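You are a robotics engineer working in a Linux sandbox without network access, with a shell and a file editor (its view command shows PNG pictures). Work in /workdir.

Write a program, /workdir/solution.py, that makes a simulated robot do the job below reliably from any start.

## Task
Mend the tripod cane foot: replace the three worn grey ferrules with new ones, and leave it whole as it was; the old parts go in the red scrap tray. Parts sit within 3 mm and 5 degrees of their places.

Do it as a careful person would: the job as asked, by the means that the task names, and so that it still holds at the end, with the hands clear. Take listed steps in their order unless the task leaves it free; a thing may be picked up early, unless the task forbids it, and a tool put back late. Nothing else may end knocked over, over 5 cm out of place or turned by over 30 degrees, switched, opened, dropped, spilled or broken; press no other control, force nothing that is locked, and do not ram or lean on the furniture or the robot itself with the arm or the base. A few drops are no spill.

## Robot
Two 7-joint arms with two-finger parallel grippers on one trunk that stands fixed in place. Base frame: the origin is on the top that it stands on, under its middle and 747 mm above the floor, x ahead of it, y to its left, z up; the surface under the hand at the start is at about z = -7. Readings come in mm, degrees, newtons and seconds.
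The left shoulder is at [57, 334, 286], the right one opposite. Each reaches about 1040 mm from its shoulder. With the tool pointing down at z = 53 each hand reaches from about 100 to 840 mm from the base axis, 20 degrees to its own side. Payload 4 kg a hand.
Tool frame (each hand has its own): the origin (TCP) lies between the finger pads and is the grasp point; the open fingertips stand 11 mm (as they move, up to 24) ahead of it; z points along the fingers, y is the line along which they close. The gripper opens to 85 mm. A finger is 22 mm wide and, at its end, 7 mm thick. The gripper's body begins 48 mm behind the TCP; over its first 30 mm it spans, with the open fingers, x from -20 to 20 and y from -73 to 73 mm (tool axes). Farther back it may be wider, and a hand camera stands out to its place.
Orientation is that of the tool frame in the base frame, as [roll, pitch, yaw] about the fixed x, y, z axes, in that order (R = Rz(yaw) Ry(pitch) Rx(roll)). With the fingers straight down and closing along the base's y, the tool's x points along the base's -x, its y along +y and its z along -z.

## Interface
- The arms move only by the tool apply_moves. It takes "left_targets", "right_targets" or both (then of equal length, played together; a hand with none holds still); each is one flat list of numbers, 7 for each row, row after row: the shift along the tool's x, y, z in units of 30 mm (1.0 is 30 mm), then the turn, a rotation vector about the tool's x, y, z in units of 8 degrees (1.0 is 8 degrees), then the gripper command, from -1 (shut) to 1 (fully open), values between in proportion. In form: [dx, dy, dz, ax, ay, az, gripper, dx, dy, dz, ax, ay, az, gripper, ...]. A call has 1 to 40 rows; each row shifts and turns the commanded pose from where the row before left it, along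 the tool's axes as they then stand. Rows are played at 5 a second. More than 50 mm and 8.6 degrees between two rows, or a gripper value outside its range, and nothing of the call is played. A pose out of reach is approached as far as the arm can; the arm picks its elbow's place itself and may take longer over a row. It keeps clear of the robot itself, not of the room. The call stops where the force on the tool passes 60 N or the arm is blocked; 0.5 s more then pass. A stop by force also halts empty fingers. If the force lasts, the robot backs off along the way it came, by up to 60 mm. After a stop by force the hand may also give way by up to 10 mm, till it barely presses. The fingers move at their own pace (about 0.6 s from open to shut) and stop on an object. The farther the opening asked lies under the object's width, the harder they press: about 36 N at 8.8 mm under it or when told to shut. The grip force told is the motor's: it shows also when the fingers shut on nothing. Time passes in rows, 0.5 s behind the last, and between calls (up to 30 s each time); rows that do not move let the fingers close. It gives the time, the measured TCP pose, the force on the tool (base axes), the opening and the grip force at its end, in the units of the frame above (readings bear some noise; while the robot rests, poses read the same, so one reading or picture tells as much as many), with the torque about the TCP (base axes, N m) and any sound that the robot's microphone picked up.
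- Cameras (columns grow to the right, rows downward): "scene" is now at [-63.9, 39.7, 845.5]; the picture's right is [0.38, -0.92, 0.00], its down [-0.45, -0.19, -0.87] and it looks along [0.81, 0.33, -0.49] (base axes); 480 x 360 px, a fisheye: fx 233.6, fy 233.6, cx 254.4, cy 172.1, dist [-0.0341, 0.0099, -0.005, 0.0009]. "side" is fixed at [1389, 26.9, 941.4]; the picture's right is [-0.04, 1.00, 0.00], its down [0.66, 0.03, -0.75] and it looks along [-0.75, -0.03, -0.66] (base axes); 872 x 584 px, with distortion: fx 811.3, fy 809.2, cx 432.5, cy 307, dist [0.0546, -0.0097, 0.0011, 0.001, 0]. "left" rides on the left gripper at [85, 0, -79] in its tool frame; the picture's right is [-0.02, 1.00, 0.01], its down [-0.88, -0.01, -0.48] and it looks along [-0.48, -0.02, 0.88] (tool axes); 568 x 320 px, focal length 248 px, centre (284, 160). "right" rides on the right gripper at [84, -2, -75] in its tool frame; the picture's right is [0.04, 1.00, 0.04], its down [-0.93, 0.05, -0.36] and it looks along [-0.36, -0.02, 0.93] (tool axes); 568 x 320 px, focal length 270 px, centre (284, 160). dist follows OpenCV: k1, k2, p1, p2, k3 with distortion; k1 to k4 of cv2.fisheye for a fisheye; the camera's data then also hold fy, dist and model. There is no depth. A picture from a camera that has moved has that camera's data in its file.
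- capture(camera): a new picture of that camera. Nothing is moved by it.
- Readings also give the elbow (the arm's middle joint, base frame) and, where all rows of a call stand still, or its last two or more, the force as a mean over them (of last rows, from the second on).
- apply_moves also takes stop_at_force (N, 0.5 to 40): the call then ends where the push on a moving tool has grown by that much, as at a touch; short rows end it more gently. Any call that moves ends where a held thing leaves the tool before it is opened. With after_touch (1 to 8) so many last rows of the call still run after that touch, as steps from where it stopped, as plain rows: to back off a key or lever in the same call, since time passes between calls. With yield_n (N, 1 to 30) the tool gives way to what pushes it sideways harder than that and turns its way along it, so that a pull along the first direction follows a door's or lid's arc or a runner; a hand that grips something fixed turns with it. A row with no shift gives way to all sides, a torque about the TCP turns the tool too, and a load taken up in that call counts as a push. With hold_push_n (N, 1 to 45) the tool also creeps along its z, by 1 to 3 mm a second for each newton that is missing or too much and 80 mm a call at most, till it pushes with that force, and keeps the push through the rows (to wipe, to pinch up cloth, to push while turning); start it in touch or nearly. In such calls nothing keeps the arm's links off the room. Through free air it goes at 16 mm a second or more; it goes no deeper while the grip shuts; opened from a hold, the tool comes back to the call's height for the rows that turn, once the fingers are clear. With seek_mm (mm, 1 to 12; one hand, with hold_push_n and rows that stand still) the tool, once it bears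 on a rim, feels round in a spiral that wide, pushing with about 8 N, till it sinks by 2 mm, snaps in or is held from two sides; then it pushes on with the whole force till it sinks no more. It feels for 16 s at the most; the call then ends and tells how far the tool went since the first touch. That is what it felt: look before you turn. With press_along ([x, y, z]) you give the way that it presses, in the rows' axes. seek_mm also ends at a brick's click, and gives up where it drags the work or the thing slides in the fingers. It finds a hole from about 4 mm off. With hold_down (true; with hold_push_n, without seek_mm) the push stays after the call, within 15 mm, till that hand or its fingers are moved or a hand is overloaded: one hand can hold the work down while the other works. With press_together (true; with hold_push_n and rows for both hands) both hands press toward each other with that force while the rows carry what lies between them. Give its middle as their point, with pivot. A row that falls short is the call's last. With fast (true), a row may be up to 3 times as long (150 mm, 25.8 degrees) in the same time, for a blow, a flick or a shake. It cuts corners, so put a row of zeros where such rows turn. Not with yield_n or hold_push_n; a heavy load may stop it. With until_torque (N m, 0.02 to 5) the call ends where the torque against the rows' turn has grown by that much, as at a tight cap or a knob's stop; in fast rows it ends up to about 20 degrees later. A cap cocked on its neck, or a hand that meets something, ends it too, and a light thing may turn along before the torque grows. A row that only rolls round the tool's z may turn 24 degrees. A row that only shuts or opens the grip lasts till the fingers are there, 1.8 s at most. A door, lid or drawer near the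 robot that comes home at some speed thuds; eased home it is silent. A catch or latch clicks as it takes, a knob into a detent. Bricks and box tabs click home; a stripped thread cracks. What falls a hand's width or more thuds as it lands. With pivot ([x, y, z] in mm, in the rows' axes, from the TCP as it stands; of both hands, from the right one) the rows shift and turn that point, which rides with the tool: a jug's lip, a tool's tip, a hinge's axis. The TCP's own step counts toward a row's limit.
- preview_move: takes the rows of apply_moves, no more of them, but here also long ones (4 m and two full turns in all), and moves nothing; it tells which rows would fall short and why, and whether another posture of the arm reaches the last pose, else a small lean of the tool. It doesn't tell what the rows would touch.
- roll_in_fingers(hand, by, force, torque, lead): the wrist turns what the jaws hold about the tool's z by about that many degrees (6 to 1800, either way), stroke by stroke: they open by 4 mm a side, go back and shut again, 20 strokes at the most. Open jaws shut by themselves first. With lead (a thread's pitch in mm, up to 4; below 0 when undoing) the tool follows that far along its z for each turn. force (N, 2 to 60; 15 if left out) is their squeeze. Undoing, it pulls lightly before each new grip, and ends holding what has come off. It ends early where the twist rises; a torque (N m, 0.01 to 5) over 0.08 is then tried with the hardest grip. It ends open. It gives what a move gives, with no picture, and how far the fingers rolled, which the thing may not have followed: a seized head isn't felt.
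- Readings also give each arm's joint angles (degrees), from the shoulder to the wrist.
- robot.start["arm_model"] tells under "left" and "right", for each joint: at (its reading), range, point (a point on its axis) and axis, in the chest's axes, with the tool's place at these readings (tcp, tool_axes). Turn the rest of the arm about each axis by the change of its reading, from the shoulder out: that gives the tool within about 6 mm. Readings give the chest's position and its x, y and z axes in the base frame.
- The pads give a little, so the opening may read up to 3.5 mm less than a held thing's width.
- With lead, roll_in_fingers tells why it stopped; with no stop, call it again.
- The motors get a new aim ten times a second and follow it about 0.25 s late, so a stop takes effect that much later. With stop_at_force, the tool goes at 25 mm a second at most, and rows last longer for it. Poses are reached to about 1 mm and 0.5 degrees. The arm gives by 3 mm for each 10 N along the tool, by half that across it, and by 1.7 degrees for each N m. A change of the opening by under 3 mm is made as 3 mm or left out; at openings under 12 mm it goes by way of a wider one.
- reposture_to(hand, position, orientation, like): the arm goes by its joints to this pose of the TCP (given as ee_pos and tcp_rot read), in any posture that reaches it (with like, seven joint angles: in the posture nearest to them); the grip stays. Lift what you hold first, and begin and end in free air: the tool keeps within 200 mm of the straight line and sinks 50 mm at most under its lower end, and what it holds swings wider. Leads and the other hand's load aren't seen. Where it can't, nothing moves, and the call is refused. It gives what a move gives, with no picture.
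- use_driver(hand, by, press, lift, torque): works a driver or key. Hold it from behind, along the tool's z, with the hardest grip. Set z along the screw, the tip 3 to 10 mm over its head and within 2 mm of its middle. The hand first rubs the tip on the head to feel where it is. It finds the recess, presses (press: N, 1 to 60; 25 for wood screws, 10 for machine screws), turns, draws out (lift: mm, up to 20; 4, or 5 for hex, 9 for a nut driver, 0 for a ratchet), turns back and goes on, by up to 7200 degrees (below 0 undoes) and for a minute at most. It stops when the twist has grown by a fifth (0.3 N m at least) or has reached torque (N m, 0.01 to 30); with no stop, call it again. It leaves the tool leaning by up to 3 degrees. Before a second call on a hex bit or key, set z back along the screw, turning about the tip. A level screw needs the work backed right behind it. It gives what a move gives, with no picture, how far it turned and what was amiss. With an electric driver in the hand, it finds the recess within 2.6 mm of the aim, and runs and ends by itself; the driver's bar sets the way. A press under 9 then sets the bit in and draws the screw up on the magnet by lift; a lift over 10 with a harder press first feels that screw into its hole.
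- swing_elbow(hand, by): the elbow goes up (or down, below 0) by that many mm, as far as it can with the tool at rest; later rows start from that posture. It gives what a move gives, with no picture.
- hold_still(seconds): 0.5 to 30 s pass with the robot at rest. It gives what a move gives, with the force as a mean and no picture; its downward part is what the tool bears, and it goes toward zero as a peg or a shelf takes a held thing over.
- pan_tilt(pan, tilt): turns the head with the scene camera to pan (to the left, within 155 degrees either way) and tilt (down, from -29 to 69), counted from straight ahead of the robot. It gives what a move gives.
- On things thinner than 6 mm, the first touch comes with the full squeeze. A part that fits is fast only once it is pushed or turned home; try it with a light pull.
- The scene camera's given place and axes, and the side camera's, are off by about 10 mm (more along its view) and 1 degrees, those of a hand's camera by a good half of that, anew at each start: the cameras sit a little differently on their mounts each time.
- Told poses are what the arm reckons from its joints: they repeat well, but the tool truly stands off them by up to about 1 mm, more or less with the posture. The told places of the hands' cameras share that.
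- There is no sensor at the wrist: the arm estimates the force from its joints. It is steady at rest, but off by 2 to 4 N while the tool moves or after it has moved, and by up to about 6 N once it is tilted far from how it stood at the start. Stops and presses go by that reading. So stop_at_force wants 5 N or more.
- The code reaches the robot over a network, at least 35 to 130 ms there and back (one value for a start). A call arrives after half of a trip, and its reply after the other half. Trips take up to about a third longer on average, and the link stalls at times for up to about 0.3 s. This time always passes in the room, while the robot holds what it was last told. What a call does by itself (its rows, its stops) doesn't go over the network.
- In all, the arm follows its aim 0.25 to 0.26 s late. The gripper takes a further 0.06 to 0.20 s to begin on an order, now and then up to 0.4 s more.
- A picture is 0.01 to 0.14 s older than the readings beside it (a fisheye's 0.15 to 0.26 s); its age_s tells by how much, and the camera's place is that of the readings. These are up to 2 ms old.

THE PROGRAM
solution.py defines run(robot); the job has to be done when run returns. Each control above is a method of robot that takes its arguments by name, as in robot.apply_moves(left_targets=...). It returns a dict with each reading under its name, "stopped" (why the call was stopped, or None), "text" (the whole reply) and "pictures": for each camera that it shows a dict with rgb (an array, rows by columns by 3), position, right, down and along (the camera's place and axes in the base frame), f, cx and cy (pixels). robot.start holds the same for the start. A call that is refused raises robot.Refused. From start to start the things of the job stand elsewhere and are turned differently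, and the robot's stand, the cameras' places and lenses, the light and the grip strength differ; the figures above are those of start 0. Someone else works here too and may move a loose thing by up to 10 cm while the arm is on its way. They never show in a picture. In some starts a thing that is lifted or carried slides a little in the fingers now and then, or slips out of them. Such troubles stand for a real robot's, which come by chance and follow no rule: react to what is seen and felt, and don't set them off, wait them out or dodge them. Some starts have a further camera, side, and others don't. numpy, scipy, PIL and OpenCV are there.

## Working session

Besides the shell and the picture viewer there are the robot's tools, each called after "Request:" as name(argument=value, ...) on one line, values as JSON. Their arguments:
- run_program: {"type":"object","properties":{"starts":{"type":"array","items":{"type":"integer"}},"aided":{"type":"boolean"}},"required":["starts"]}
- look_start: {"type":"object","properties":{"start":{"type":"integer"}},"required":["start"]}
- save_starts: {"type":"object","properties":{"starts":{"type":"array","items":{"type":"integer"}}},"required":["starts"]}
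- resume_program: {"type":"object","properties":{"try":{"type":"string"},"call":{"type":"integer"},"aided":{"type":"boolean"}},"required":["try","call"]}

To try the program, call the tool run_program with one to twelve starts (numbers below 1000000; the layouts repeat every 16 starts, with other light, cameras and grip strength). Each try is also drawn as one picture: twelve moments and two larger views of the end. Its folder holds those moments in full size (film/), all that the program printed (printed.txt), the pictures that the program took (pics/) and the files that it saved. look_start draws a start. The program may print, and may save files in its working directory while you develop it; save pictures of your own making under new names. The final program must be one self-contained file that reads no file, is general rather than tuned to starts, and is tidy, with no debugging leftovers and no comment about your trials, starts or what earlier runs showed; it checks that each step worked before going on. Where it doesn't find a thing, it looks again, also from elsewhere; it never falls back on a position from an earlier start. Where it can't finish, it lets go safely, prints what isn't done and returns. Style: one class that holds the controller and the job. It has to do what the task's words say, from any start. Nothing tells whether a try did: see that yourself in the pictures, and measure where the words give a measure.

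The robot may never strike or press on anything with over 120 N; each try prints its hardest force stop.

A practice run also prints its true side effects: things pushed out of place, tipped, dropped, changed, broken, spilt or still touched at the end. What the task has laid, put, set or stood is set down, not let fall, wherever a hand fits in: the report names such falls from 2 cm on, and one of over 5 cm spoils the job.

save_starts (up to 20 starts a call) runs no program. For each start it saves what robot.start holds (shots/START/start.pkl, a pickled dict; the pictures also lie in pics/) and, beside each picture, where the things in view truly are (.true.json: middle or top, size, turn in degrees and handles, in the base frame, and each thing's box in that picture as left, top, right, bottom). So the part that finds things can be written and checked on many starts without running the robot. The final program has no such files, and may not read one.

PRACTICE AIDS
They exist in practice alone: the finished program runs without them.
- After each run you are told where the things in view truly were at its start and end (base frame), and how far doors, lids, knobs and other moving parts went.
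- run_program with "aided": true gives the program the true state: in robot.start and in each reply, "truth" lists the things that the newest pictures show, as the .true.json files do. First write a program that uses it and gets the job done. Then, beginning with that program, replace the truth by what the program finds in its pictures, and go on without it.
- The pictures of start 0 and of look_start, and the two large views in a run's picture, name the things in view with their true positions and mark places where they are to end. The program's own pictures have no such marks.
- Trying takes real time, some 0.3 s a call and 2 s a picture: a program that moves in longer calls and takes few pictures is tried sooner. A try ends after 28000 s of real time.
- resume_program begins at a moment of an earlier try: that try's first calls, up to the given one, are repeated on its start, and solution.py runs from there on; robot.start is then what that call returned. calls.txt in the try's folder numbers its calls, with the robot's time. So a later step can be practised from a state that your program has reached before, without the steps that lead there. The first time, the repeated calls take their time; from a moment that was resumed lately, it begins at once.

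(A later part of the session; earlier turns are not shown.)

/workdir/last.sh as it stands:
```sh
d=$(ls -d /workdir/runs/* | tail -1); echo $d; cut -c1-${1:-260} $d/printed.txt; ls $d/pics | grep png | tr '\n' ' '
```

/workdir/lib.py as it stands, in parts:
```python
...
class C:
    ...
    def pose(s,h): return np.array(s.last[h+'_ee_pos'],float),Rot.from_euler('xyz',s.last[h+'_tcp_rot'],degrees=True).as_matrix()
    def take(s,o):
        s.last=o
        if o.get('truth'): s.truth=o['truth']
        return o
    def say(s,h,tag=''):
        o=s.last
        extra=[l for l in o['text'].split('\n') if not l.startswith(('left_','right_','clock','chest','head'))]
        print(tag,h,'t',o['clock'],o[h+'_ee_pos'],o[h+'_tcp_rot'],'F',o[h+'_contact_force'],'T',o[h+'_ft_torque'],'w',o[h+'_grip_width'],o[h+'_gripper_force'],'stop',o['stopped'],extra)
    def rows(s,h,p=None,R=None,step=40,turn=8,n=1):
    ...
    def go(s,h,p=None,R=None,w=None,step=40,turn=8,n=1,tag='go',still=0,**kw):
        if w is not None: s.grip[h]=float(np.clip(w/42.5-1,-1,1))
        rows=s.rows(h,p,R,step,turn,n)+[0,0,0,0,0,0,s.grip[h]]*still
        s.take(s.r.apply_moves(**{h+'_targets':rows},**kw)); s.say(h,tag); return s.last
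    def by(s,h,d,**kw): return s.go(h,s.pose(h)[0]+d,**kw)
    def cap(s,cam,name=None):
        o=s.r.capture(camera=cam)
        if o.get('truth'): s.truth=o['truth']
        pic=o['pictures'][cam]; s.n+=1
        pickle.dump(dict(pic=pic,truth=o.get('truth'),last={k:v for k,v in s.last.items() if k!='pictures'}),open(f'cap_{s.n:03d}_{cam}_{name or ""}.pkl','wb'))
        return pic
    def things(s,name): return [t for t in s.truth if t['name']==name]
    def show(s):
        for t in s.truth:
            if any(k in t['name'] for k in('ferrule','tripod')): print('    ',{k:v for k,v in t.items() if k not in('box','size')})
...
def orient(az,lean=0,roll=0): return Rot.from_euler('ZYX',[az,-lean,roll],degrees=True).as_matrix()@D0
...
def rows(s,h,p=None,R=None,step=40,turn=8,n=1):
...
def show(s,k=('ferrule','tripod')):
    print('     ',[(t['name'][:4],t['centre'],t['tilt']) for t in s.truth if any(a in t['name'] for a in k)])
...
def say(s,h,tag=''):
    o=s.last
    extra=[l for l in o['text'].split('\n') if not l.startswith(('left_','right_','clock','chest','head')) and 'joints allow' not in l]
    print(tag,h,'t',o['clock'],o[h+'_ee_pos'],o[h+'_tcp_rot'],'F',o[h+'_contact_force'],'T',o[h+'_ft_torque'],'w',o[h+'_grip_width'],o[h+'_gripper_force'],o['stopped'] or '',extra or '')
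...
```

Request:
run_program(starts=[14], aided=true)

```text
start 14: the program ran to its end; ended at 35 s after 23 calls; force stops 0; side effects: qc old0 is still touched; qc foot is still touched; picture: runs/007_start14/film.png
truly, at the start (base frame, mm): new black ferrule middle [672.0, 157.0, 22.0], turned -28.0 degrees; new black ferrule middle [563.0, 81.0, 22.0], turned 160.0 degrees; new black ferrule middle [416.0, 32.0, 22.0], turned -126.0 degrees; worn grey ferrule middle [586.0, -142.0, 92.0], turned 85.0 degrees; worn grey ferrule middle [601.0, 22.0, 92.0], turned 85.0 degrees; worn grey ferrule middle [452.0, -47.0, 92.0], turned 85.0 degrees; scrap top [515.0, -234.0, 8.0], turned -108.0 degrees; tripod cane foot middle [523.0, -54.0, 53.0], turned 85.0 degrees; cane repair board middle [547.0, -56.0, 14.0], turned 85.0 degrees; red scrap tray middle [515.0, -234.0, 19.0], turned -108.0 degrees; blue shorts middle [578.0, 383.0, 26.0], its own corners (two of the hem, then the upper outer ends) [[628.0, 370.0, -5.0], [632.0, 489.0, -5.0], [526.0, 512.0, -1.0], [487.0, 366.0, -3.0]], the middle of its top edge [567.0, 463.0, -5.0], 19% lying open; muscle stimulator middle [289.0, -398.0, 52.0], turned -5.0 degrees; suction unit middle [548.0, -422.0, 52.0], turned -5.0 degrees
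truly, at the end (base frame, mm): new black ferrule middle [672.0, 156.0, 22.0], turned -28.0 degrees; new black ferrule middle [563.0, 80.0, 22.0], turned 160.0 degrees; new black ferrule middle [417.0, 32.0, 22.0], turned -126.0 degrees; worn grey ferrule middle [585.0, -142.0, 96.0], turned 85.0 degrees; worn grey ferrule middle [602.0, 21.0, 92.0], turned 84.0 degrees; worn grey ferrule middle [452.0, -46.0, 92.0], turned 84.0 degrees; scrap top [515.0, -235.0, 8.0], turned -108.0 degrees; tripod cane foot middle [523.0, -54.0, 54.0], turned 84.0 degrees; cane repair board middle [547.0, -57.0, 14.0], turned 85.0 degrees; red scrap tray middle [515.0, -235.0, 19.0], turned -108.0 degrees; suction unit middle [548.0, -422.0, 52.0], turned -5.0 degrees; muscle stimulator middle [289.0, -398.0, 52.0], turned -5.0 degrees; green plug middle [621.0, -530.0, 11.0], turned -85.0 degrees; electrotherapy board middle [410.0, -500.0, -1.0], turned -5.0 degrees; yellow lead middle [406.0, -539.0, 6.0]
.8, -65.2] F [0.2, -0.4, 3.0] T [-0.08, 0.27, 0.15] w 33.5 86.6  
      [('new ', [672.0, 157.0, 22.0], 0), ('new ', [563.0, 81.0, 22.0], 0), ('new ', [416.0, 32.0, 22.0], 0), ('worn', [586.0, -142.0, 92.0], 0), ('worn', [600.0, 21.0, 92.0], 0), ('worn', [452.0, -49.0, 92.0], 0), ('trip', [522.0, -55.0, 53.0], 0)]
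pull right t 26.3 [586.2, -143.5, 107.3] [-179.8, 19.8, -65.2] F [1.7, -0.6, -2.2] T [-0.06, 0.17, 0.06] w 33.5 87.0  
     left t 26.3 [569.3, -105.7, 61.9] [179.8, 35.4, 114.7] F [1.4, 0.2, 1.7] T [-0.03, 0.08, 0.0] w 15.9 86.5  
pull right t 27.6 [586.7, -142.7, 108.7] [-179.9, 19.4, -65.2] F [2.0, 0.6, -12.7] T [0.03, 0.08, -0.01] w 33.5 86.6  
     left t 27.6 [569.6, -105.2, 62.9] [179.9, 35.7, 114.7] F [-1.8, 3.3, 7.3] T [0.0, -0.11, -0.05] w 15.9 86.6  
pull right t 28.8 [586.2, -142.8, 109.0] [-179.7, 19.4, -65.1] F [1.7, 1.9, -16.4] T [-0.06, -0.38, -0.05] w 33.5 86.8  
     left t 28.8 [569.3, -105.3, 63.3] [179.8, 35.8, 114.4] F [-2.2, 4.7, 9.2] T [-0.15, -0.1, -0.24] w 15.9 86.6  
pull right t 30.0 [585.9, -142.4, 109.8] [-179.6, 19.3, -65.1] F [2.3, 4.0, -19.0] T [-0.3, -0.37, 0.02] w 33.5 86.6  
     left t 30.0 [569.1, -105.4, 63.6] [179.8, 36.1, 114.3] F [-2.7, 4.6, 11.9] T [-0.22, -0.2, -0.34] w 15.9 86.6  
pull right t 31.3 [585.8, -142.2, 110.3] [-179.7, 19.4, -65.1] F [3.7, 4.3, -23.0] T [-0.25, -0.37, 0.06] w 33.5 86.6  
     left t 31.3 [569.1, -105.3, 64.0] [179.8, 36.2, 114.3] F [-4.3, 6.3, 15.4] T [-0.22, -0.24, -0.39] w 15.9 86.5  
pull right t 32.5 [585.2, -142.7, 111.0] [-179.7, 19.3, -65.1] F [3.5, 3.6, -26.2] T [-0.22, -0.41, -0.06] w 33.5 86.3  
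     left t 32.5 [569.2, -105.8, 64.8] [179.7, 36.4, 114.1] F [-4.9, 5.8, 18.3] T [-0.08, -0.06, -0.37] w 15.9 87.0  
pull right t 33.7 [585.4, -142.6, 111.1] [-179.9, 19.4, -65.2] F [3.7, 4.0, -27.3] T [-0.21, -0.5, 0.04] w 33.5 86.9  
     left t 33.7 [569.3, -105.8, 64.9] [179.8, 36.4, 114.1] F [-6.4, 6.4, 21.1] T [-0.31, -0.18, -0.39] w 15.9 87.2  
pull right t 35.0 [585.2, -142.9, 111.0] [-180.0, 19.6, -65.3] F [4.9, 4.1, -27.2] T [-0.1, -0.55, -0.07] w 33.5 86.4  
     left t 35.0 [569.1, -106.0, 64.7] [179.7, 36.4, 113.9] F [-7.1, 7.6, 23.8] T [-0.11, -0.06, -0.49] w 15.9 87.1  
      [('new ', [672.0, 156.0, 22.0], 0), ('new ', [563.0, 80.0, 22.0], 0), ('new ', [417.0, 32.0, 22.0], 0), ('worn', [585.0, -142.0, 96.0], 1), ('worn', [602.0, 21.0, 92.0], 2), ('worn', [452.0, -46.0, 92.0], 2), ('trip', [523.0, -54.0, 54.0], 2)]
[9.5, 47.4, 0.7, 74.8, -21.4, 64.9, -63.9]
```

```bash
/workdir/last.sh
```

```text
/workdir/runs/007_start14
      [('new ', [672.0, 157.0, 22.0], 0), ('new ', [563.0, 81.0, 22.0], 0), ('new ', [416.0, 32.0, 22.0], 0), ('worn', [586.0, -142.0, 92.0], 0), ('worn', [601.0, 22.0, 92.0], 0), ('worn', [452.0, -47.0, 92.0], 0), ('trip', [523.0, -54.0, 53.0], 0)]
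go right t 6.8 [603.9, -179.7, 169.0] [179.8, 19.9, -65.6] F [0.4, 0.3, 0.5] T [0.01, 0.12, 0.07] w 56.4 0.0  
[5.9, 45.6, 1.4, 66.9, -20.2, 75.6, -63.9]
go left t 11.2 [450.1, 199.6, 300.3] [179.8, 0.1, -30.0] F [-2.3, -0.3, -1.7] T [0.01, -0.45, 0.1] w 32.5 0.0  
go left t 15.8 [569.8, -104.3, 162.1] [179.9, 34.9, 114.9] F [-1.9, -1.0, -0.2] T [0.1, -0.18, 0.18] w 32.5 0.0  
[34.1, 39.4, 3.4, 89.0, -45.6, 28.9, -110.8]
go left t 17.2 [568.8, -103.9, 83.0] [179.9, 34.9, 114.3] F [-0.7, 0.3, -1.5] T [-0.13, -0.04, 0.13] w 32.5 0.0  
go left t 18.8 [569.3, -106.1, 62.1] [-180.0, 35.3, 114.9] F [0.3, 1.3, -1.3] T [-0.21, 0.09, 0.02] w 32.5 0.0  
go left t 20.0 [569.4, -105.3, 61.9] [180.0, 35.2, 114.8] F [-0.5, 3.3, -0.2] T [-0.4, 0.13, -0.08] w 15.9 86.9  
      [('new ', [672.0, 157.0, 22.0], 0), ('new ', [563.0, 81.0, 22.0], 0), ('new ', [416.0, 32.0, 22.0], 0), ('worn', [586.0, -142.0, 92.0], 0), ('worn', [601.0, 21.0, 92.0], 0), ('worn', [452.0, -48.0, 92.0], 0), ('trip', [522.0, -54.0, 53.0], 0)]
go right t 21.9 [586.5, -142.6, 147.5] [-179.7, 20.3, -65.2] F [1.3, 0.9, -0.1] T [-0.13, 0.3, 0.14] w 56.4 0.1  
go right t 23.6 [586.6, -143.3, 106.8] [-179.9, 19.9, -65.2] F [1.3, 0.1, 0.5] T [-0.02, 0.26, 0.22] w 56.4 0.0  
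go right t 24.8 [586.5, -143.4, 107.2] [-179.8, 19.8, -65.2] F [0.2, -0.4, 3.0] T [-0.08, 0.27, 0.15] w 33.5 86.6  
      [('new ', [672.0, 157.0, 22.0], 0), ('new ', [563.0, 81.0, 22.0], 0), ('new ', [416.0, 32.0, 22.0], 0), ('worn', [586.0, -142.0, 92.0], 0), ('worn', [600.0, 21.0, 92.0], 0), ('worn', [452.0, -49.0, 92.0], 0), ('trip', [522.0, -55.0, 53.0], 0)]
pull right t 26.3 [586.2, -143.5, 107.3] [-179.8, 19.8, -65.2] F [1.7, -0.6, -2.2] T [-0.06, 0.17, 0.06] w 33.5 87.0  
     left t 26.3 [569.3, -105.7, 61.9] [179.8, 35.4, 114.7] F [1.4, 0.2, 1.7] T [-0.03, 0.08, 0.0] w 15.9 86.5  
pull right t 27.6 [586.7, -142.7, 108.7] [-179.9, 19.4, -65.2] F [2.0, 0.6, -12.7] T [0.03, 0.08, -0.01] w 33.5 86.6  
     left t 27.6 [569.6, -105.2, 62.9] [179.9, 35.7, 114.7] F [-1.8, 3.3, 7.3] T [0.0, -0.11, -0.05] w 15.9 86.6  
pull right t 28.8 [586.2, -142.8, 109.0] [-179.7, 19.4, -65.1] F [1.7, 1.9, -16.4] T [-0.06, -0.38, -0.05] w 33.5 86.8  
     left t 28.8 [569.3, -105.3, 63.3] [179.8, 35.8, 114.4] F [-2.2, 4.7, 9.2] T [-0.15, -0.1, -0.24] w 15.9 86.6  
pull right t 30.0 [585.9, -142.4, 109.8] [-179.6, 19.3, -65.1] F [2.3, 4.0, -19.0] T [-0.3, -0.37, 0.02] w 33.5 86.6  
     left t 30.0 [569.1, -105.4, 63.6] [179.8, 36.1, 114.3] F [-2.7, 4.6, 11.9] T [-0.22, -0.2, -0.34] w 15.9 86.6  
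pull right t 31.3 [585.8, -142.2, 110.3] [-179.7, 19.4, -65.1] F [3.7, 4.3, -23.0] T [-0.25, -0.37, 0.06] w 33.5 86.6  
     left t 31.3 [569.1, -105.3, 64.0] [179.8, 36.2, 114.3] F [-4.3, 6.3, 15.4] T [-0.22, -0.24, -0.39] w 15.9 86.5  
pull right t 32.5 [585.2, -142.7, 111.0] [-179.7, 19.3, -65.1] F [3.5, 3.6, -26.2] T [-0.22, -0.41, -0.06] w 33.5 86.3  
     left t 32.5 [569.2, -105.8, 64.8] [179.7, 36.4, 114.1] F [-4.9, 5.8, 18.3] T [-0.08, -0.06, -0.37] w 15.9 87.0  
pull right t 33.7 [585.4, -142.6, 111.1] [-179.9, 19.4, -65.2] F [3.7, 4.0, -27.3] T [-0.21, -0.5, 0.04] w 33.5 86.9  
     left t 33.7 [569.3, -105.8, 64.9] [179.8, 36.4, 114.1] F [-6.4, 6.4, 21.1] T [-0.31, -0.18, -0.39] w 15.9 87.2  
pull right t 35.0 [585.2, -142.9, 111.0] [-180.0, 19.6, -65.3] F [4.9, 4.1, -27.2] T [-0.1, -0.55, -0.07] w 33.5 86.4  
     left t 35.0 [569.1, -106.0, 64.7] [179.7, 36.4, 113.9] F [-7.1, 7.6, 23.8] T [-0.11, -0.06, -0.49] w 15.9 87.1  
      [('new ', [672.0, 156.0, 22.0], 0), ('new ', [563.0, 80.0, 22.0], 0), ('new ', [417.0, 32.0, 22.0], 0), ('worn', [585.0, -142.0, 96.0], 1), ('worn', [602.0, 21.0, 92.0], 2), ('worn', [452.0, -46.0, 92.0], 2), ('trip', [523.0, -54.0, 54.0], 2)]
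[9.5, 47.4, 0.7, 74.8, -21.4, 64.9, -63.9]
000_left.png 000_right.png 000_scene.png 000_side.png 009_side.png 010_left.png 015_side.png 016_right.png 027_side.png 028_right.png 
```

```bash
cd /workdir; cat runs/007_start14/calls.txt | tr '\n' ';'; cat > e5.py <<'E'
def run(robot):
    c=C(robot); h='right'; c.say(h); c.say('left')
    c.by(h,[0,0,12],n=12,tag='long'); c.say('left','    ')
    for a in (15,-30,15):
        if c.last['right_contact_force'][2]>-8:
            c.cap('side'); c.show()
            if c.pose(h)[0][2]>118: break
            c.by(h,[0,0,14],n=7,tag='again')
        p,R=c.pose(h); ax=R.T@[0,0,1]
        n=int(abs(a)/3)
        c.take(robot.apply_moves(right_targets=[0,0,0,*map(float,ax*a/n/8),-1]*n,pivot=[0,0,4])); c.say(h,'twist'); c.say('left','    ')
    c.cap('side'); c.show(); c.cap(h)
E
cat lib.py e5.py > solution.py
```

```text
1 6.8 s apply_moves;2 11.2 s apply_moves;3 15.8 s apply_moves;4 17.2 s apply_moves;5 18.8 s apply_moves;6 20.0 s apply_moves;7 20.2 s capture;8 20.3 s capture;9 21.9 s apply_moves;10 23.6 s apply_moves;11 24.8 s apply_moves;12 24.9 s capture;13 25.1 s capture;14 26.3 s apply_moves;15 27.6 s apply_moves;16 28.8 s apply_moves;17 30.0 s apply_moves;18 31.3 s apply_moves;19 32.5 s apply_moves;20 33.7 s apply_moves;21 35.0 s apply_moves;22 35.1 s capture;23 35.2 s capture;
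```

Request:
resume_program(try="007_start14", call=21, aided=true)

```text
start 14: the program ran to its end; ended at 44 s after 6 calls; force stops 0; side effects: qc old0 is still touched; qc foot is still touched; picture: runs/008_start14/film.png
truly, at the start (base frame, mm): new black ferrule middle [672.0, 157.0, 22.0], turned -28.0 degrees; new black ferrule middle [563.0, 81.0, 22.0], turned 160.0 degrees; new black ferrule middle [416.0, 32.0, 22.0], turned -126.0 degrees; worn grey ferrule middle [586.0, -142.0, 92.0], turned 85.0 degrees; worn grey ferrule middle [601.0, 22.0, 92.0], turned 85.0 degrees; worn grey ferrule middle [452.0, -47.0, 92.0], turned 85.0 degrees; scrap top [515.0, -234.0, 8.0], turned -108.0 degrees; tripod cane foot middle [523.0, -54.0, 53.0], turned 85.0 degrees; cane repair board middle [547.0, -56.0, 14.0], turned 85.0 degrees; red scrap tray middle [515.0, -234.0, 19.0], turned -108.0 degrees; blue shorts middle [578.0, 383.0, 26.0], its own corners (two of the hem, then the upper outer ends) [[628.0, 370.0, -5.0], [632.0, 489.0, -5.0], [526.0, 512.0, -1.0], [487.0, 366.0, -3.0]], the middle of its top edge [567.0, 463.0, -5.0], 19% lying open; muscle stimulator middle [289.0, -398.0, 52.0], turned -5.0 degrees; suction unit middle [548.0, -422.0, 52.0], turned -5.0 degrees
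truly, at the end (base frame, mm): new black ferrule middle [672.0, 155.0, 22.0], turned -28.0 degrees; new black ferrule middle [563.0, 78.0, 22.0], turned 160.0 degrees; new black ferrule middle [417.0, 30.0, 22.0], turned -126.0 degrees; worn grey ferrule middle [583.0, -143.0, 99.0], turned 81.0 degrees; worn grey ferrule middle [599.0, 21.0, 95.0], turned 85.0 degrees; worn grey ferrule middle [450.0, -48.0, 90.0], turned 85.0 degrees; scrap top [515.0, -236.0, 8.0], turned -108.0 degrees; tripod cane foot middle [522.0, -55.0, 54.0], turned 85.0 degrees; cane repair board middle [547.0, -58.0, 14.0], turned 85.0 degrees; red scrap tray middle [515.0, -236.0, 19.0], turned -108.0 degrees; suction unit middle [548.0, -422.0, 52.0], turned -5.0 degrees; muscle stimulator middle [289.0, -398.0, 52.0], turned -5.0 degrees; green plug middle [621.0, -530.0, 11.0], turned -85.0 degrees; electrotherapy board middle [410.0, -500.0, -1.0], turned -5.0 degrees; yellow lead middle [406.0, -539.0, 6.0]
 right t 35.0 [585.2, -142.9, 111.2] [180.0, 19.6, -65.3] F [4.9, 4.1, -27.2] T [-0.1, -0.55, -0.07] w 33.5 87.0  
 left t 35.0 [569.1, -106.0, 64.7] [179.7, 36.4, 113.9] F [-7.1, 7.6, 23.8] T [-0.11, -0.06, -0.49] w 15.9 86.7  
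long right t 38.0 [583.8, -143.6, 111.4] [179.4, 19.7, -65.6] F [8.0, 5.0, -28.2] T [0.01, -0.88, -0.11] w 33.5 86.3  
     left t 38.0 [568.3, -106.3, 64.4] [179.5, 36.4, 113.2] F [-7.3, 6.3, 23.3] T [-0.04, -0.1, -0.39] w 15.9 86.5  
twist right t 39.6 [584.0, -144.5, 112.4] [179.2, 19.9, -51.6] F [8.8, 4.5, -27.3] T [0.1, -0.21, -0.29] w 33.5 86.6  
     left t 39.6 [568.5, -106.4, 64.6] [179.5, 36.5, 114.3] F [-7.5, 5.4, 23.7] T [-0.25, -0.2, -0.12] w 15.9 86.7  
twist right t 42.3 [581.7, -144.8, 112.7] [178.3, 20.5, -79.8] F [7.6, 3.6, -28.8] T [0.27, -0.08, 0.44] w 33.5 86.5  
     left t 42.3 [567.2, -107.0, 64.4] [-180.0, 36.9, 112.7] F [-8.3, 7.3, 23.7] T [-0.51, -0.16, -0.98] w 15.9 86.6  
twist right t 43.9 [583.7, -144.0, 114.7] [179.3, 19.6, -66.7] F [5.3, 5.7, -28.0] T [0.02, -0.75, -0.35] w 33.5 86.9  
     left t 43.9 [568.7, -107.2, 65.9] [179.5, 36.7, 114.3] F [-7.5, 5.7, 25.3] T [-0.42, -0.03, -0.16] w 15.9 86.7  
      [('new ', [672.0, 155.0, 22.0], 0), ('new ', [563.0, 78.0, 22.0], 0), ('new ', [417.0, 30.0, 22.0], 0), ('worn', [583.0, -143.0, 99.0], 3), ('worn', [598.0, 21.0, 95.0], 3), ('worn', [449.0, -48.0, 90.0], 3), ('trip', [522.0, -56.0, 54.0], 3)]
```

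```bash
/workdir/last.sh
```

```text
/workdir/runs/008_start14
 right t 35.0 [585.2, -142.9, 111.2] [180.0, 19.6, -65.3] F [4.9, 4.1, -27.2] T [-0.1, -0.55, -0.07] w 33.5 87.0  
 left t 35.0 [569.1, -106.0, 64.7] [179.7, 36.4, 113.9] F [-7.1, 7.6, 23.8] T [-0.11, -0.06, -0.49] w 15.9 86.7  
long right t 38.0 [583.8, -143.6, 111.4] [179.4, 19.7, -65.6] F [8.0, 5.0, -28.2] T [0.01, -0.88, -0.11] w 33.5 86.3  
     left t 38.0 [568.3, -106.3, 64.4] [179.5, 36.4, 113.2] F [-7.3, 6.3, 23.3] T [-0.04, -0.1, -0.39] w 15.9 86.5  
twist right t 39.6 [584.0, -144.5, 112.4] [179.2, 19.9, -51.6] F [8.8, 4.5, -27.3] T [0.1, -0.21, -0.29] w 33.5 86.6  
     left t 39.6 [568.5, -106.4, 64.6] [179.5, 36.5, 114.3] F [-7.5, 5.4, 23.7] T [-0.25, -0.2, -0.12] w 15.9 86.7  
twist right t 42.3 [581.7, -144.8, 112.7] [178.3, 20.5, -79.8] F [7.6, 3.6, -28.8] T [0.27, -0.08, 0.44] w 33.5 86.5  
     left t 42.3 [567.2, -107.0, 64.4] [-180.0, 36.9, 112.7] F [-8.3, 7.3, 23.7] T [-0.51, -0.16, -0.98] w 15.9 86.6  
twist right t 43.9 [583.7, -144.0, 114.7] [179.3, 19.6, -66.7] F [5.3, 5.7, -28.0] T [0.02, -0.75, -0.35] w 33.5 86.9  
     left t 43.9 [568.7, -107.2, 65.9] [179.5, 36.7, 114.3] F [-7.5, 5.7, 25.3] T [-0.42, -0.03, -0.16] w 15.9 86.7  
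      [('new ', [672.0, 155.0, 22.0], 0), ('new ', [563.0, 78.0, 22.0], 0), ('new ', [417.0, 30.0, 22.0], 0), ('worn', [583.0, -143.0, 99.0], 3), ('worn', [598.0, 21.0, 95.0], 3), ('worn', [449.0, -48.0, 90.0], 3), ('trip', [522.0, -56.0, 54.0], 3)]
033_side.png 034_right.png 
```

```bash
cd /workdir; cat > arm.py <<'E'
import pickle,numpy as np
from lib import *
d=pickle.load(open('shots/14/start.pkl','rb'))
def fk(h,q):
    m=d['arm_model'][h]; P=np.array(m['point']+[m['tcp']])+d['chest position']; A=np.array(m['axis']); T=np.array(m['tool_axes']).T
    for i in range(7):
        R=Rot.from_rotvec(A[i]*np.radians(q[i]-m['at'][i])).as_matrix()
        P[i+1:]=(P[i+1:]-P[i])@R.T+P[i]; A[i+1:]=A[i+1:]@R.T; T=R@T
    return P,A,T
M=[1.377,1.164,1.164,.93,.678,.678,1.55]; FR=[.57,.47,.56,.56,.6,.43,.55]
def torque(h,q,F):
    P,A,T=fk(h,q); com=[P[i]+FR[i]*(P[i+1]-P[i]) for i in range(7)]
    com[6]=P[7]-135*T[:,2]
    g=[A[i]@sum(np.cross(com[j]-P[i],[0,0,-9.81*M[j]]) for j in range(i,7))/1000 for i in range(7)]
    f=[A[i]@np.cross(P[7]-P[i],F)/1000 for i in range(7)]
    return np.array(g),np.array(f)
if __name__=='__main__':
    q=[9.5, 47.4, 0.7, 74.8, -21.4, 64.9, -63.9]
    print(fk('right',q)[0].round()); g,f=torque('right',q,[4.7,4.1,-29]); print(g.round(1),f.round(1),(g+f).round(1))
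    # simple model: max lift over lean / swivel
    def lift(r,lean,side,sw):
        S=np.array([0,0,286.]); p=np.array([r,0,108.]); z=Rot.from_euler('yx',[-lean,side],degrees=True).apply([0,0,-1.]); W=p-310*z
        D=np.linalg.norm(W-S); u=(W-S)/D
        if D>725: return 0,-1
        a=np.arccos((421**2+D*D-314**2)/(2*421*D)); up=np.array([0,0,1.])-u[2]*u; up/=np.linalg.norm(up); up=Rot.from_rotvec(u*np.radians(sw)).apply(up)
        E=S+421*(np.cos(a)*u+np.sin(a)*up); un=lambda v:v/np.linalg.norm(v)
        pts=[S+.24*(E-S),S+.78*(E-S),E+.37*(W-E),E+.87*(W-E),W+.15*(p-W),W+.56*(p-W)]; m=M[1:]
        J=[(S,un(np.cross([0,0,1],E-S)),0),(S,un(E-S),1),(E,un(np.cross(E-S,W-E)),2),(E,un(W-E),3),(W,un(np.cross(W-E,z)),4)]
        o=[]
        for (c,ax,k),lim in zip(J,[39,39,39,9,9]):
            g=ax@sum(np.cross(pts[j]-c,[0,0,-9.81*m[j]]) for j in range(k,6))/1000; f=ax@np.cross(p-c,[0,0,-1])/1000
            o.append((lim-g*np.sign(f))/max(abs(f),1e-6))
        return min(o),np.argmin(o)+2
    for r in (450,500,560,620,680):
        print('r',r)
        for lean,side in ((0,0),(10,0),(20,0),(30,0),(0,20),(0,-20),(20,20),(20,-20)):
            print('  ',lean,side,['%3.0f/%d'%lift(r,lean,side,s) for s in (0,20,40,60,80,100)])
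E
python3 arm.py
```

```text
[[  60. -330.  158.]
 [  61. -335.  286.]
 [ 215. -316.  428.]
 [ 367. -284.  571.]
 [ 540. -251.  459.]
 [ 628. -238.  403.]
 [ 605. -187.  245.]
 [ 585. -143.  111.]]
[ 0.  23.2  1.   8.   0.9 -0.5  0. ] [ 1.3 15.   1.1  4.5  1.3 -2.8  0. ] [ 1.3 38.2  2.1 12.4  2.2 -3.2  0. ]
r 450
   0 0 [' 46/2', ' 52/2', ' 61/2', ' 66/2', ' 65/2', ' 60/2']
   10 0 [' 50/2', ' 58/2', ' 70/2', ' 76/2', ' 74/2', ' 68/2']
   20 0 [' 53/2', ' 64/2', ' 79/2', ' 85/2', ' 79/5', ' 74/2']
   30 0 [' 49/6', ' 67/2', ' 81/5', ' 58/5', ' 50/5', ' 50/5']
   0 20 [' 47/2', ' 57/2', ' 72/2', ' 83/2', ' 83/3', ' 78/2']
   0 -20 [' 47/2', ' 46/2', ' 50/2', ' 52/2', ' 52/2', ' 49/2']
   20 20 [' 54/2', ' 75/2', ' 53/6', ' 53/6', ' 55/6', ' 56/6']
   20 -20 [' 54/2', ' 53/2', ' 59/2', ' 61/2', ' 60/2', ' 56/2']
r 500
   0 0 [' 38/2', ' 41/2', ' 46/2', ' 50/2', ' 50/2', ' 47/2']
   10 0 [' 41/2', ' 46/2', ' 54/2', ' 59/2', ' 58/2', ' 54/2']
   20 0 [' 44/2', ' 50/2', ' 61/2', ' 67/2', ' 66/2', ' 60/2']
   30 0 [' 46/2', ' 54/2', ' 66/2', ' 59/5', ' 51/5', ' 51/5']
   0 20 [' 38/2', ' 44/2', ' 53/2', ' 60/2', ' 62/2', ' 58/2']
   0 -20 [' 38/2', ' 37/2', ' 40/2', ' 41/2', ' 41/2', ' 40/2']
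   20 20 [' 44/2', ' 57/2', ' 55/6', ' 52/6', ' 54/6', ' 54/6']
   20 -20 [' 44/2', ' 44/2', ' 48/2', ' 51/2', ' 50/2', ' 48/2']
r 560
   0 0 [' 29/2', ' 31/2', ' 34/2', ' 36/2', ' 37/2', ' 35/2']
   10 0 [' 32/2', ' 35/2', ' 40/2', ' 43/2', ' 43/2', ' 41/2']
   20 0 [' 35/2', ' 38/2', ' 45/2', ' 50/2', ' 50/2', ' 46/2']
   30 0 [' 37/2', ' 42/2', ' 50/2', ' 55/2', ' 54/5', ' 52/2']
   0 20 [' 29/2', ' 32/2', ' 37/2', ' 41/2', ' 42/2', ' 41/2']
   0 -20 [' 29/2', ' 28/2', ' 30/2', ' 31/2', ' 31/2', ' 30/2']
   20 20 [' 35/2', ' 42/2', ' 53/2', ' 52/6', ' 53/6', ' 53/6']
   20 -20 [' 35/2', ' 35/2', ' 38/2', ' 40/2', ' 40/2', ' 38/2']
r 620
   0 0 [' 22/2', ' 23/2', ' 24/2', ' 26/2', ' 26/2', ' 25/2']
   10 0 [' 25/2', ' 26/2', ' 29/2', ' 31/2', ' 31/2', ' 30/2']
   20 0 [' 27/2', ' 29/2', ' 34/2', ' 37/2', ' 37/2', ' 35/2']
   30 0 [' 30/2', ' 32/2', ' 38/2', ' 42/2', ' 42/2', ' 40/2']
   0 20 [' 22/2', ' 24/2', ' 26/2', ' 28/2', ' 29/2', ' 28/2']
   0 -20 [' 22/2', ' 22/2', ' 22/2', ' 23/2', ' 23/2', ' 22/2']
   20 20 [' 27/2', ' 32/2', ' 38/2', ' 43/2', ' 45/2', ' 42/2']
   20 -20 [' 27/2', ' 27/2', ' 29/2', ' 31/2', ' 31/2', ' 30/2']
r 680
   0 0 [' 16/2', ' 17/2', ' 17/2', ' 17/2', ' 17/2', ' 17/2']
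   10 0 [' 19/2', ' 20/2', ' 21/2', ' 22/2', ' 22/2', ' 22/2']
   20 0 [' 21/2', ' 22/2', ' 25/2', ' 27/2', ' 27/2', ' 26/2']
   30 0 [' 23/2', ' 25/2', ' 28/2', ' 31/2', ' 32/2', ' 30/2']
   0 20 [' 16/2', ' 17/2', ' 17/2', ' 18/2', ' 18/2', ' 18/2']
   0 -20 [' 16/2', ' 16/2', ' 16/2', ' 16/2', ' 16/2', ' 16/2']
   20 20 [' 21/2', ' 23/2', ' 27/2', ' 30/2', ' 31/2', ' 30/2']
   20 -20 [' 21/2', ' 21/2', ' 22/2', ' 23/2', ' 23/2', ' 23/2']
```

```bash
cd /workdir; cat > e5.py <<'E'
def run(robot):
    c=C(robot); h='right'; c.say(h); c.say('left')
    c.go(h,w=50)
    c.take(robot.swing_elbow(hand=h,by=-130)); c.say(h,'swing'); print(c.last['right_elbow'],c.last['right_joint angles'])
    c.go(h,w=0); print(c.last['right_elbow'])
    for i in range(12):
        n=3
        o=robot.apply_moves(left_targets=c.rows('left',c.pose('left')[0]+[0,0,-2.5],n=n),right_targets=c.rows(h,c.pose(h)[0]+[0,0,3],n=n)); c.take(o)
        c.say(h,'pull'); c.say('left','    '); print(c.last['right_elbow'])
        if o['stopped'] or (i>2 and o['right_contact_force'][2]>-6): break
    c.cap('side'); c.show(); c.cap(h); print(c.last['right_joint angles'])
E
cat lib.py e5.py > solution.py
```

```text
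(no output)
```

Request:
resume_program(try="007_start14", call=11, aided=true)

```text
start 14: the program ran to its end; ended at 42 s after 14 calls; force stops 0; side effects: qc board is still touched; qc old0 is still touched; qc foot is still touched; picture: runs/009_start14/film.png
truly, at the start (base frame, mm): new black ferrule middle [672.0, 157.0, 22.0], turned -28.0 degrees; new black ferrule middle [563.0, 81.0, 22.0], turned 160.0 degrees; new black ferrule middle [416.0, 32.0, 22.0], turned -126.0 degrees; worn grey ferrule middle [586.0, -142.0, 92.0], turned 85.0 degrees; worn grey ferrule middle [601.0, 22.0, 92.0], turned 85.0 degrees; worn grey ferrule middle [452.0, -47.0, 92.0], turned 85.0 degrees; scrap top [515.0, -234.0, 8.0], turned -108.0 degrees; tripod cane foot middle [523.0, -54.0, 53.0], turned 85.0 degrees; cane repair board middle [547.0, -56.0, 14.0], turned 85.0 degrees; red scrap tray middle [515.0, -234.0, 19.0], turned -108.0 degrees; blue shorts middle [578.0, 383.0, 26.0], its own corners (two of the hem, then the upper outer ends) [[628.0, 370.0, -5.0], [632.0, 489.0, -5.0], [526.0, 512.0, -1.0], [487.0, 366.0, -3.0]], the middle of its top edge [567.0, 463.0, -5.0], 19% lying open; muscle stimulator middle [289.0, -398.0, 52.0], turned -5.0 degrees; suction unit middle [548.0, -422.0, 52.0], turned -5.0 degrees
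truly, at the end (base frame, mm): new black ferrule middle [672.0, 155.0, 22.0], turned -28.0 degrees; new black ferrule middle [564.0, 78.0, 22.0], turned 160.0 degrees; new black ferrule middle [417.0, 30.0, 22.0], turned -126.0 degrees; worn grey ferrule middle [586.0, -144.0, 118.0], turned 85.0 degrees; worn grey ferrule middle [602.0, 18.0, 93.0], turned 85.0 degrees; worn grey ferrule middle [454.0, -51.0, 93.0], turned 85.0 degrees; scrap top [515.0, -236.0, 8.0], turned -108.0 degrees; tripod cane foot middle [524.0, -57.0, 53.0], turned 85.0 degrees; cane repair board middle [547.0, -58.0, 14.0], turned 85.0 degrees; red scrap tray middle [515.0, -236.0, 19.0], turned -108.0 degrees; suction unit middle [548.0, -422.0, 52.0], turned -5.0 degrees; muscle stimulator middle [289.0, -398.0, 52.0], turned -5.0 degrees; green plug middle [621.0, -530.0, 11.0], turned -85.0 degrees; electrotherapy board middle [410.0, -500.0, -1.0], turned -5.0 degrees
[-179.9, 35.4, 114.7] F [-0.5, 1.8, 1.0] T [-0.22, 0.08, -0.08] w 15.9 86.9  
[426.3, -474.0, 434.8]
pull right t 33.3 [586.1, -142.9, 108.2] [179.9, 19.6, -65.5] F [3.0, 1.7, -13.0] T [-0.08, 0.03, -0.03] w 33.5 86.5  
     left t 33.3 [569.2, -105.3, 62.7] [179.9, 35.8, 114.7] F [-3.1, 4.4, 6.4] T [-0.36, -0.03, -0.02] w 15.9 86.6  
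[426.0, -473.1, 436.9]
pull right t 34.5 [586.1, -142.8, 108.7] [-179.9, 19.5, -65.4] F [3.5, 3.1, -18.1] T [-0.07, -0.12, 0.0] w 33.5 86.8  
     left t 34.5 [569.4, -105.3, 63.1] [179.9, 36.0, 114.5] F [-3.5, 5.8, 10.9] T [-0.37, 0.07, -0.14] w 15.9 87.0  
[425.0, -474.1, 437.9]
pull right t 35.7 [586.3, -142.9, 109.1] [-179.8, 19.5, -65.4] F [3.9, 3.4, -21.6] T [-0.06, -0.29, -0.03] w 33.5 87.3  
     left t 35.7 [569.4, -105.3, 63.2] [179.8, 36.1, 114.3] F [-3.9, 6.5, 13.5] T [-0.56, 0.08, -0.21] w 15.9 86.8  
[424.9, -474.0, 439.1]
pull right t 37.0 [586.3, -143.1, 109.7] [-179.9, 19.4, -65.3] F [3.4, 3.4, -26.2] T [-0.1, -0.45, -0.09] w 33.5 86.9  
     left t 37.0 [569.4, -105.6, 63.9] [179.8, 36.3, 114.3] F [-5.2, 8.2, 18.1] T [-0.35, 0.29, -0.23] w 15.9 86.9  
[424.9, -473.1, 439.0]
pull right t 38.2 [586.3, -143.4, 110.4] [-180.0, 19.4, -65.4] F [4.8, 4.2, -28.1] T [-0.35, -0.38, 0.18] w 33.5 86.6  
     left t 38.2 [569.4, -106.5, 64.2] [179.7, 36.6, 114.1] F [-6.6, 8.0, 22.5] T [-0.29, 0.17, -0.28] w 15.9 86.8  
[425.0, -473.1, 440.0]
pull right t 39.4 [586.2, -143.4, 110.6] [-180.0, 19.5, -65.3] F [5.8, 3.9, -32.4] T [-0.3, -0.41, 0.21] w 33.5 86.6  
     left t 39.4 [569.4, -106.5, 64.3] [179.6, 36.7, 114.1] F [-8.1, 9.3, 25.8] T [-0.34, 0.14, -0.3] w 15.9 86.6  
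[425.0, -473.1, 440.0]
pull right t 40.7 [585.8, -144.0, 111.6] [179.9, 19.4, -65.4] F [6.3, 4.6, -36.4] T [-0.3, -0.48, 0.24] w 33.5 86.9  
     left t 40.7 [569.3, -107.2, 65.0] [179.5, 36.9, 113.8] F [-8.3, 9.2, 29.8] T [-0.47, 0.01, -0.49] w 15.9 86.6  
[423.9, -473.0, 441.1]
pull right t 41.9 [587.3, -143.2, 133.2] [179.9, 20.0, -65.4] F [-0.8, 0.4, 1.1] T [-0.03, -0.18, 0.04] w 33.5 86.8  ['heard: pop']
     left t 41.9 [570.8, -108.0, 59.3] [179.3, 36.5, 114.4] F [-5.1, 4.8, 26.3] T [-0.11, -0.11, 0.04] w 15.9 86.4  ['heard: pop']
[421.1, -471.1, 449.0]
      [('new ', [672.0, 155.0, 22.0], 0), ('new ', [564.0, 78.0, 22.0], 0), ('new ', [417.0, 30.0, 22.0], 0), ('worn', [586.0, -143.0, 118.0], 2), ('worn', [602.0, 18.0, 93.0], 1), ('worn', [454.0, -51.0, 93.0], 1), ('trip', [524.0, -57.0, 53.0], 1)]
[-19.8, 68.0, -75.4, 71.1, 45.4, 77.1, -109.5]
```

```bash
/workdir/last.sh | head -24
```

```text
/workdir/runs/009_start14
 right t 24.8 [586.6, -143.2, 107.4] [-179.8, 19.8, -65.2] F [0.2, -0.4, 3.0] T [-0.08, 0.27, 0.15] w 33.5 86.4  
 left t 24.8 [569.4, -105.6, 62.0] [179.8, 35.3, 114.8] F [3.1, -0.2, 0.6] T [0.34, 0.25, 0.13] w 15.9 86.5  
go right t 25.8 [586.7, -143.2, 107.5] [-179.8, 19.8, -65.2] F [1.5, -0.1, 1.4] T [0.04, 0.25, 0.1] w 50.4 0.0  
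swing right t 29.2 [586.5, -143.5, 107.1] [179.8, 20.0, -65.5] F [0.2, -0.5, -0.7] T [0.08, 0.1, 0.01] w 50.4 0.1  
[424.9, -473.0, 438.0] [-20.0, 69.7, -73.9, 72.8, 46.6, 74.4, -109.6]
go right t 30.8 [586.6, -143.3, 107.1] [179.7, 19.9, -65.6] F [1.0, -0.4, 0.0] T [0.07, 0.23, -0.08] w 33.5 87.2  
[424.9, -473.0, 438.0]
pull right t 32.1 [586.5, -143.4, 107.3] [179.7, 19.9, -65.6] F [0.5, 0.0, -3.1] T [-0.07, 0.09, -0.02] w 33.5 86.9  
     left t 32.1 [569.2, -105.7, 62.0] [-179.9, 35.4, 114.7] F [-0.5, 1.8, 1.0] T [-0.22, 0.08, -0.08] w 15.9 86.9  
[426.3, -474.0, 434.8]
pull right t 33.3 [586.1, -142.9, 108.2] [179.9, 19.6, -65.5] F [3.0, 1.7, -13.0] T [-0.08, 0.03, -0.03] w 33.5 86.5  
     left t 33.3 [569.2, -105.3, 62.7] [179.9, 35.8, 114.7] F [-3.1, 4.4, 6.4] T [-0.36, -0.03, -0.02] w 15.9 86.6  
[426.0, -473.1, 436.9]
pull right t 34.5 [586.1, -142.8, 108.7] [-179.9, 19.5, -65.4] F [3.5, 3.1, -18.1] T [-0.07, -0.12, 0.0] w 33.5 86.8  
     left t 34.5 [569.4, -105.3, 63.1] [179.9, 36.0, 114.5] F [-3.5, 5.8, 10.9] T [-0.37, 0.07, -0.14] w 15.9 87.0  
[425.0, -474.1, 437.9]
pull right t 35.7 [586.3, -142.9, 109.1] [-179.8, 19.5, -65.4] F [3.9, 3.4, -21.6] T [-0.06, -0.29, -0.03] w 33.5 87.3  
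     left t 35.7 [569.4, -105.3, 63.2] [179.8, 36.1, 114.3] F [-3.9, 6.5, 13.5] T [-0.56, 0.08, -0.21] w 15.9 86.8  
[424.9, -474.0, 439.1]
pull right t 37.0 [586.3, -143.1, 109.7] [-179.9, 19.4, -65.3] F [3.4, 3.4, -26.2] T [-0.1, -0.45, -0.09] w 33.5 86.9  
     left t 37.0 [569.4, -105.6, 63.9] [179.8, 36.3, 114.3] F [-5.2, 8.2, 18.1] T [-0.35, 0.29, -0.23] w 15.9 86.9  
[424.9, -473.1, 439.0]
pull right t 38.2 [586.3, -143.4, 110.4] [-180.0, 19.4, -65.4] F [4.8, 4.2, -28.1] T [-0.35, -0.38, 0.18] w 33.5 86.6  
```

```bash
cd /workdir; python3 - <<'E'
src=open('arm.py').read().split('    for r in (450')[0]
exec(src)
for r in (560,600,620,640,660,680):
    for ml in (20,30,35,40,50):
        b=max((lift(r,l,s,w)+(l,s,w)) for l in range(0,ml+1,5) for s in range(-10,41,5) for w in (50,60,70,80) if np.hypot(l,s)<=ml+1)
        print(r,ml,np.round(b,1))
E
```

```text
[[  60. -330.  158.]
 [  61. -335.  286.]
 [ 215. -316.  428.]
 [ 367. -284.  571.]
 [ 540. -251.  459.]
 [ 628. -238.  403.]
 [ 605. -187.  245.]
 [ 585. -143.  111.]]
[ 0.  23.2  1.   8.   0.9 -0.5  0. ] [ 1.3 15.   1.1  4.5  1.3 -2.8  0. ] [ 1.3 38.2  2.1 12.4  2.2 -3.2  0. ]
560 20 [53.2  2.  20.   5.  70. ]
560 30 [60.6  2.  25.  10.  70. ]
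560 35 [64.2  2.  30.  10.  70. ]
560 40 [69.9  2.  35.  15.  60. ]
560 50 [75.1  3.  40.  30.  50. ]
600 20 [43.3  2.  20.   5.  70. ]
600 30 [51.8  2.  25.  15.  80. ]
600 35 [55.1  6.  30.  15.  70. ]
600 40 [58.5  2.  35.  15.  70. ]
600 50 [62.1  2.  40.  30.  50. ]
620 20 [38.9  2.  20.   5.  70. ]
620 30 [46.4  2.  25.  15.  80. ]
620 35 [49.9  2.  30.  15.  80. ]
620 40 [53.1  2.  35.  15.  80. ]
620 50 [56.9  2.  45.  20.  60. ]
640 20 [35.  2. 20.  5. 80.]
640 30 [41.5  2.  25.  15.  80. ]
640 35 [44.8  2.  30.  15.  80. ]
640 40 [47.8  2.  35.  15.  80. ]
640 50 [55.2  3.  45.  20.  80. ]
660 20 [31.4  2.  20.   5.  80. ]
660 30 [37.1  2.  25.  15.  80. ]
660 35 [40.2  2.  30.  15.  80. ]
660 40 [43.  2. 35. 15. 80.]
660 50 [50.  2. 45. 20. 80.]
680 20 [28.  2. 20.  5. 80.]
680 30 [33.1  2.  30.   5.  80. ]
680 35 [36.  2. 30. 15. 80.]
680 40 [40.3  2.  35.  20.  80. ]
680 50 [45.1  2.  45.  20.  80. ]
```

```bash
cd /workdir; tail -3 runs/009_start14/calls.txt; cat > e6.py <<'E'
def run(robot):
    c=C(robot); h='right'
    c.by('left',[0,0,14],n=5); c.by(h,[0,0,40],step=10)
    c.by('left',[0,0,3],n=2);
    c.go('left',w=32); c.by(h,[20,-50,20]); c.by('left',[0,0,100],step=20); c.go('left',[450,250,250],orient(-30))
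    c.cap('side'); c.show()
    tray=np.array(c.things('scrap')[0]['top']); W=[np.array(t['centre']) for t in c.things('worn grey ferrule') if t['centre'][2]<100]
    W.sort(key=lambda p:p[0]); leg=W[0]+Rot.from_euler('z',-60,degrees=True).apply(W[1]-W[0]); leg[2]=111; print(leg)
    R=orient(-18,-20)
    c.go(h,[tray[0],tray[1],170],R); print(c.last['right_elbow'])
    c.go(h,tray+[0,0,45],R,step=20); c.cap(h)
    c.by(h,[0,0,-20],step=2,stop_at_force=5,tag='touch'); c.cap('side'); c.show()
    c.go(h,w=50); c.by(h,[0,0,150],step=20); c.cap('side'); c.show(); c.cap(h)
    N=min([np.array(t['centre']) for t in c.things('new black ferrule')],key=lambda p:p[0])
    R=orient(100)
    c.go(h,N+[0,0,170],R,w=56); c.cap(h); print(c.last['right_elbow'])
    c.go(h,N+[0,0,60],R); c.cap(h)
    c.go(h,N+[0,0,15],R,step=10); c.go(h,w=0); c.by(h,[0,0,140]); c.cap(h); c.cap('side'); c.show()
    R=orient(20)
    c.go(h,leg+[0,0,60],R); c.go(h,leg+[0,0,35],R); c.cap(h); c.cap('side'); c.show()
    c.by(h,[0,0,-40],step=2,stop_at_force=6,tag='touch'); c.cap(h); c.cap('side'); c.show()
    for i in range(14):
        c.by(h,[0,0,-3],n=3,tag='push')
        if c.last['right_contact_force'][2]>48: break
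    c.cap(h); c.cap('side'); c.show()
E
cat lib.py e6.py > solution.py
```

```text
23 41.9 s apply_moves
24 42.0 s capture
25 42.1 s capture
```

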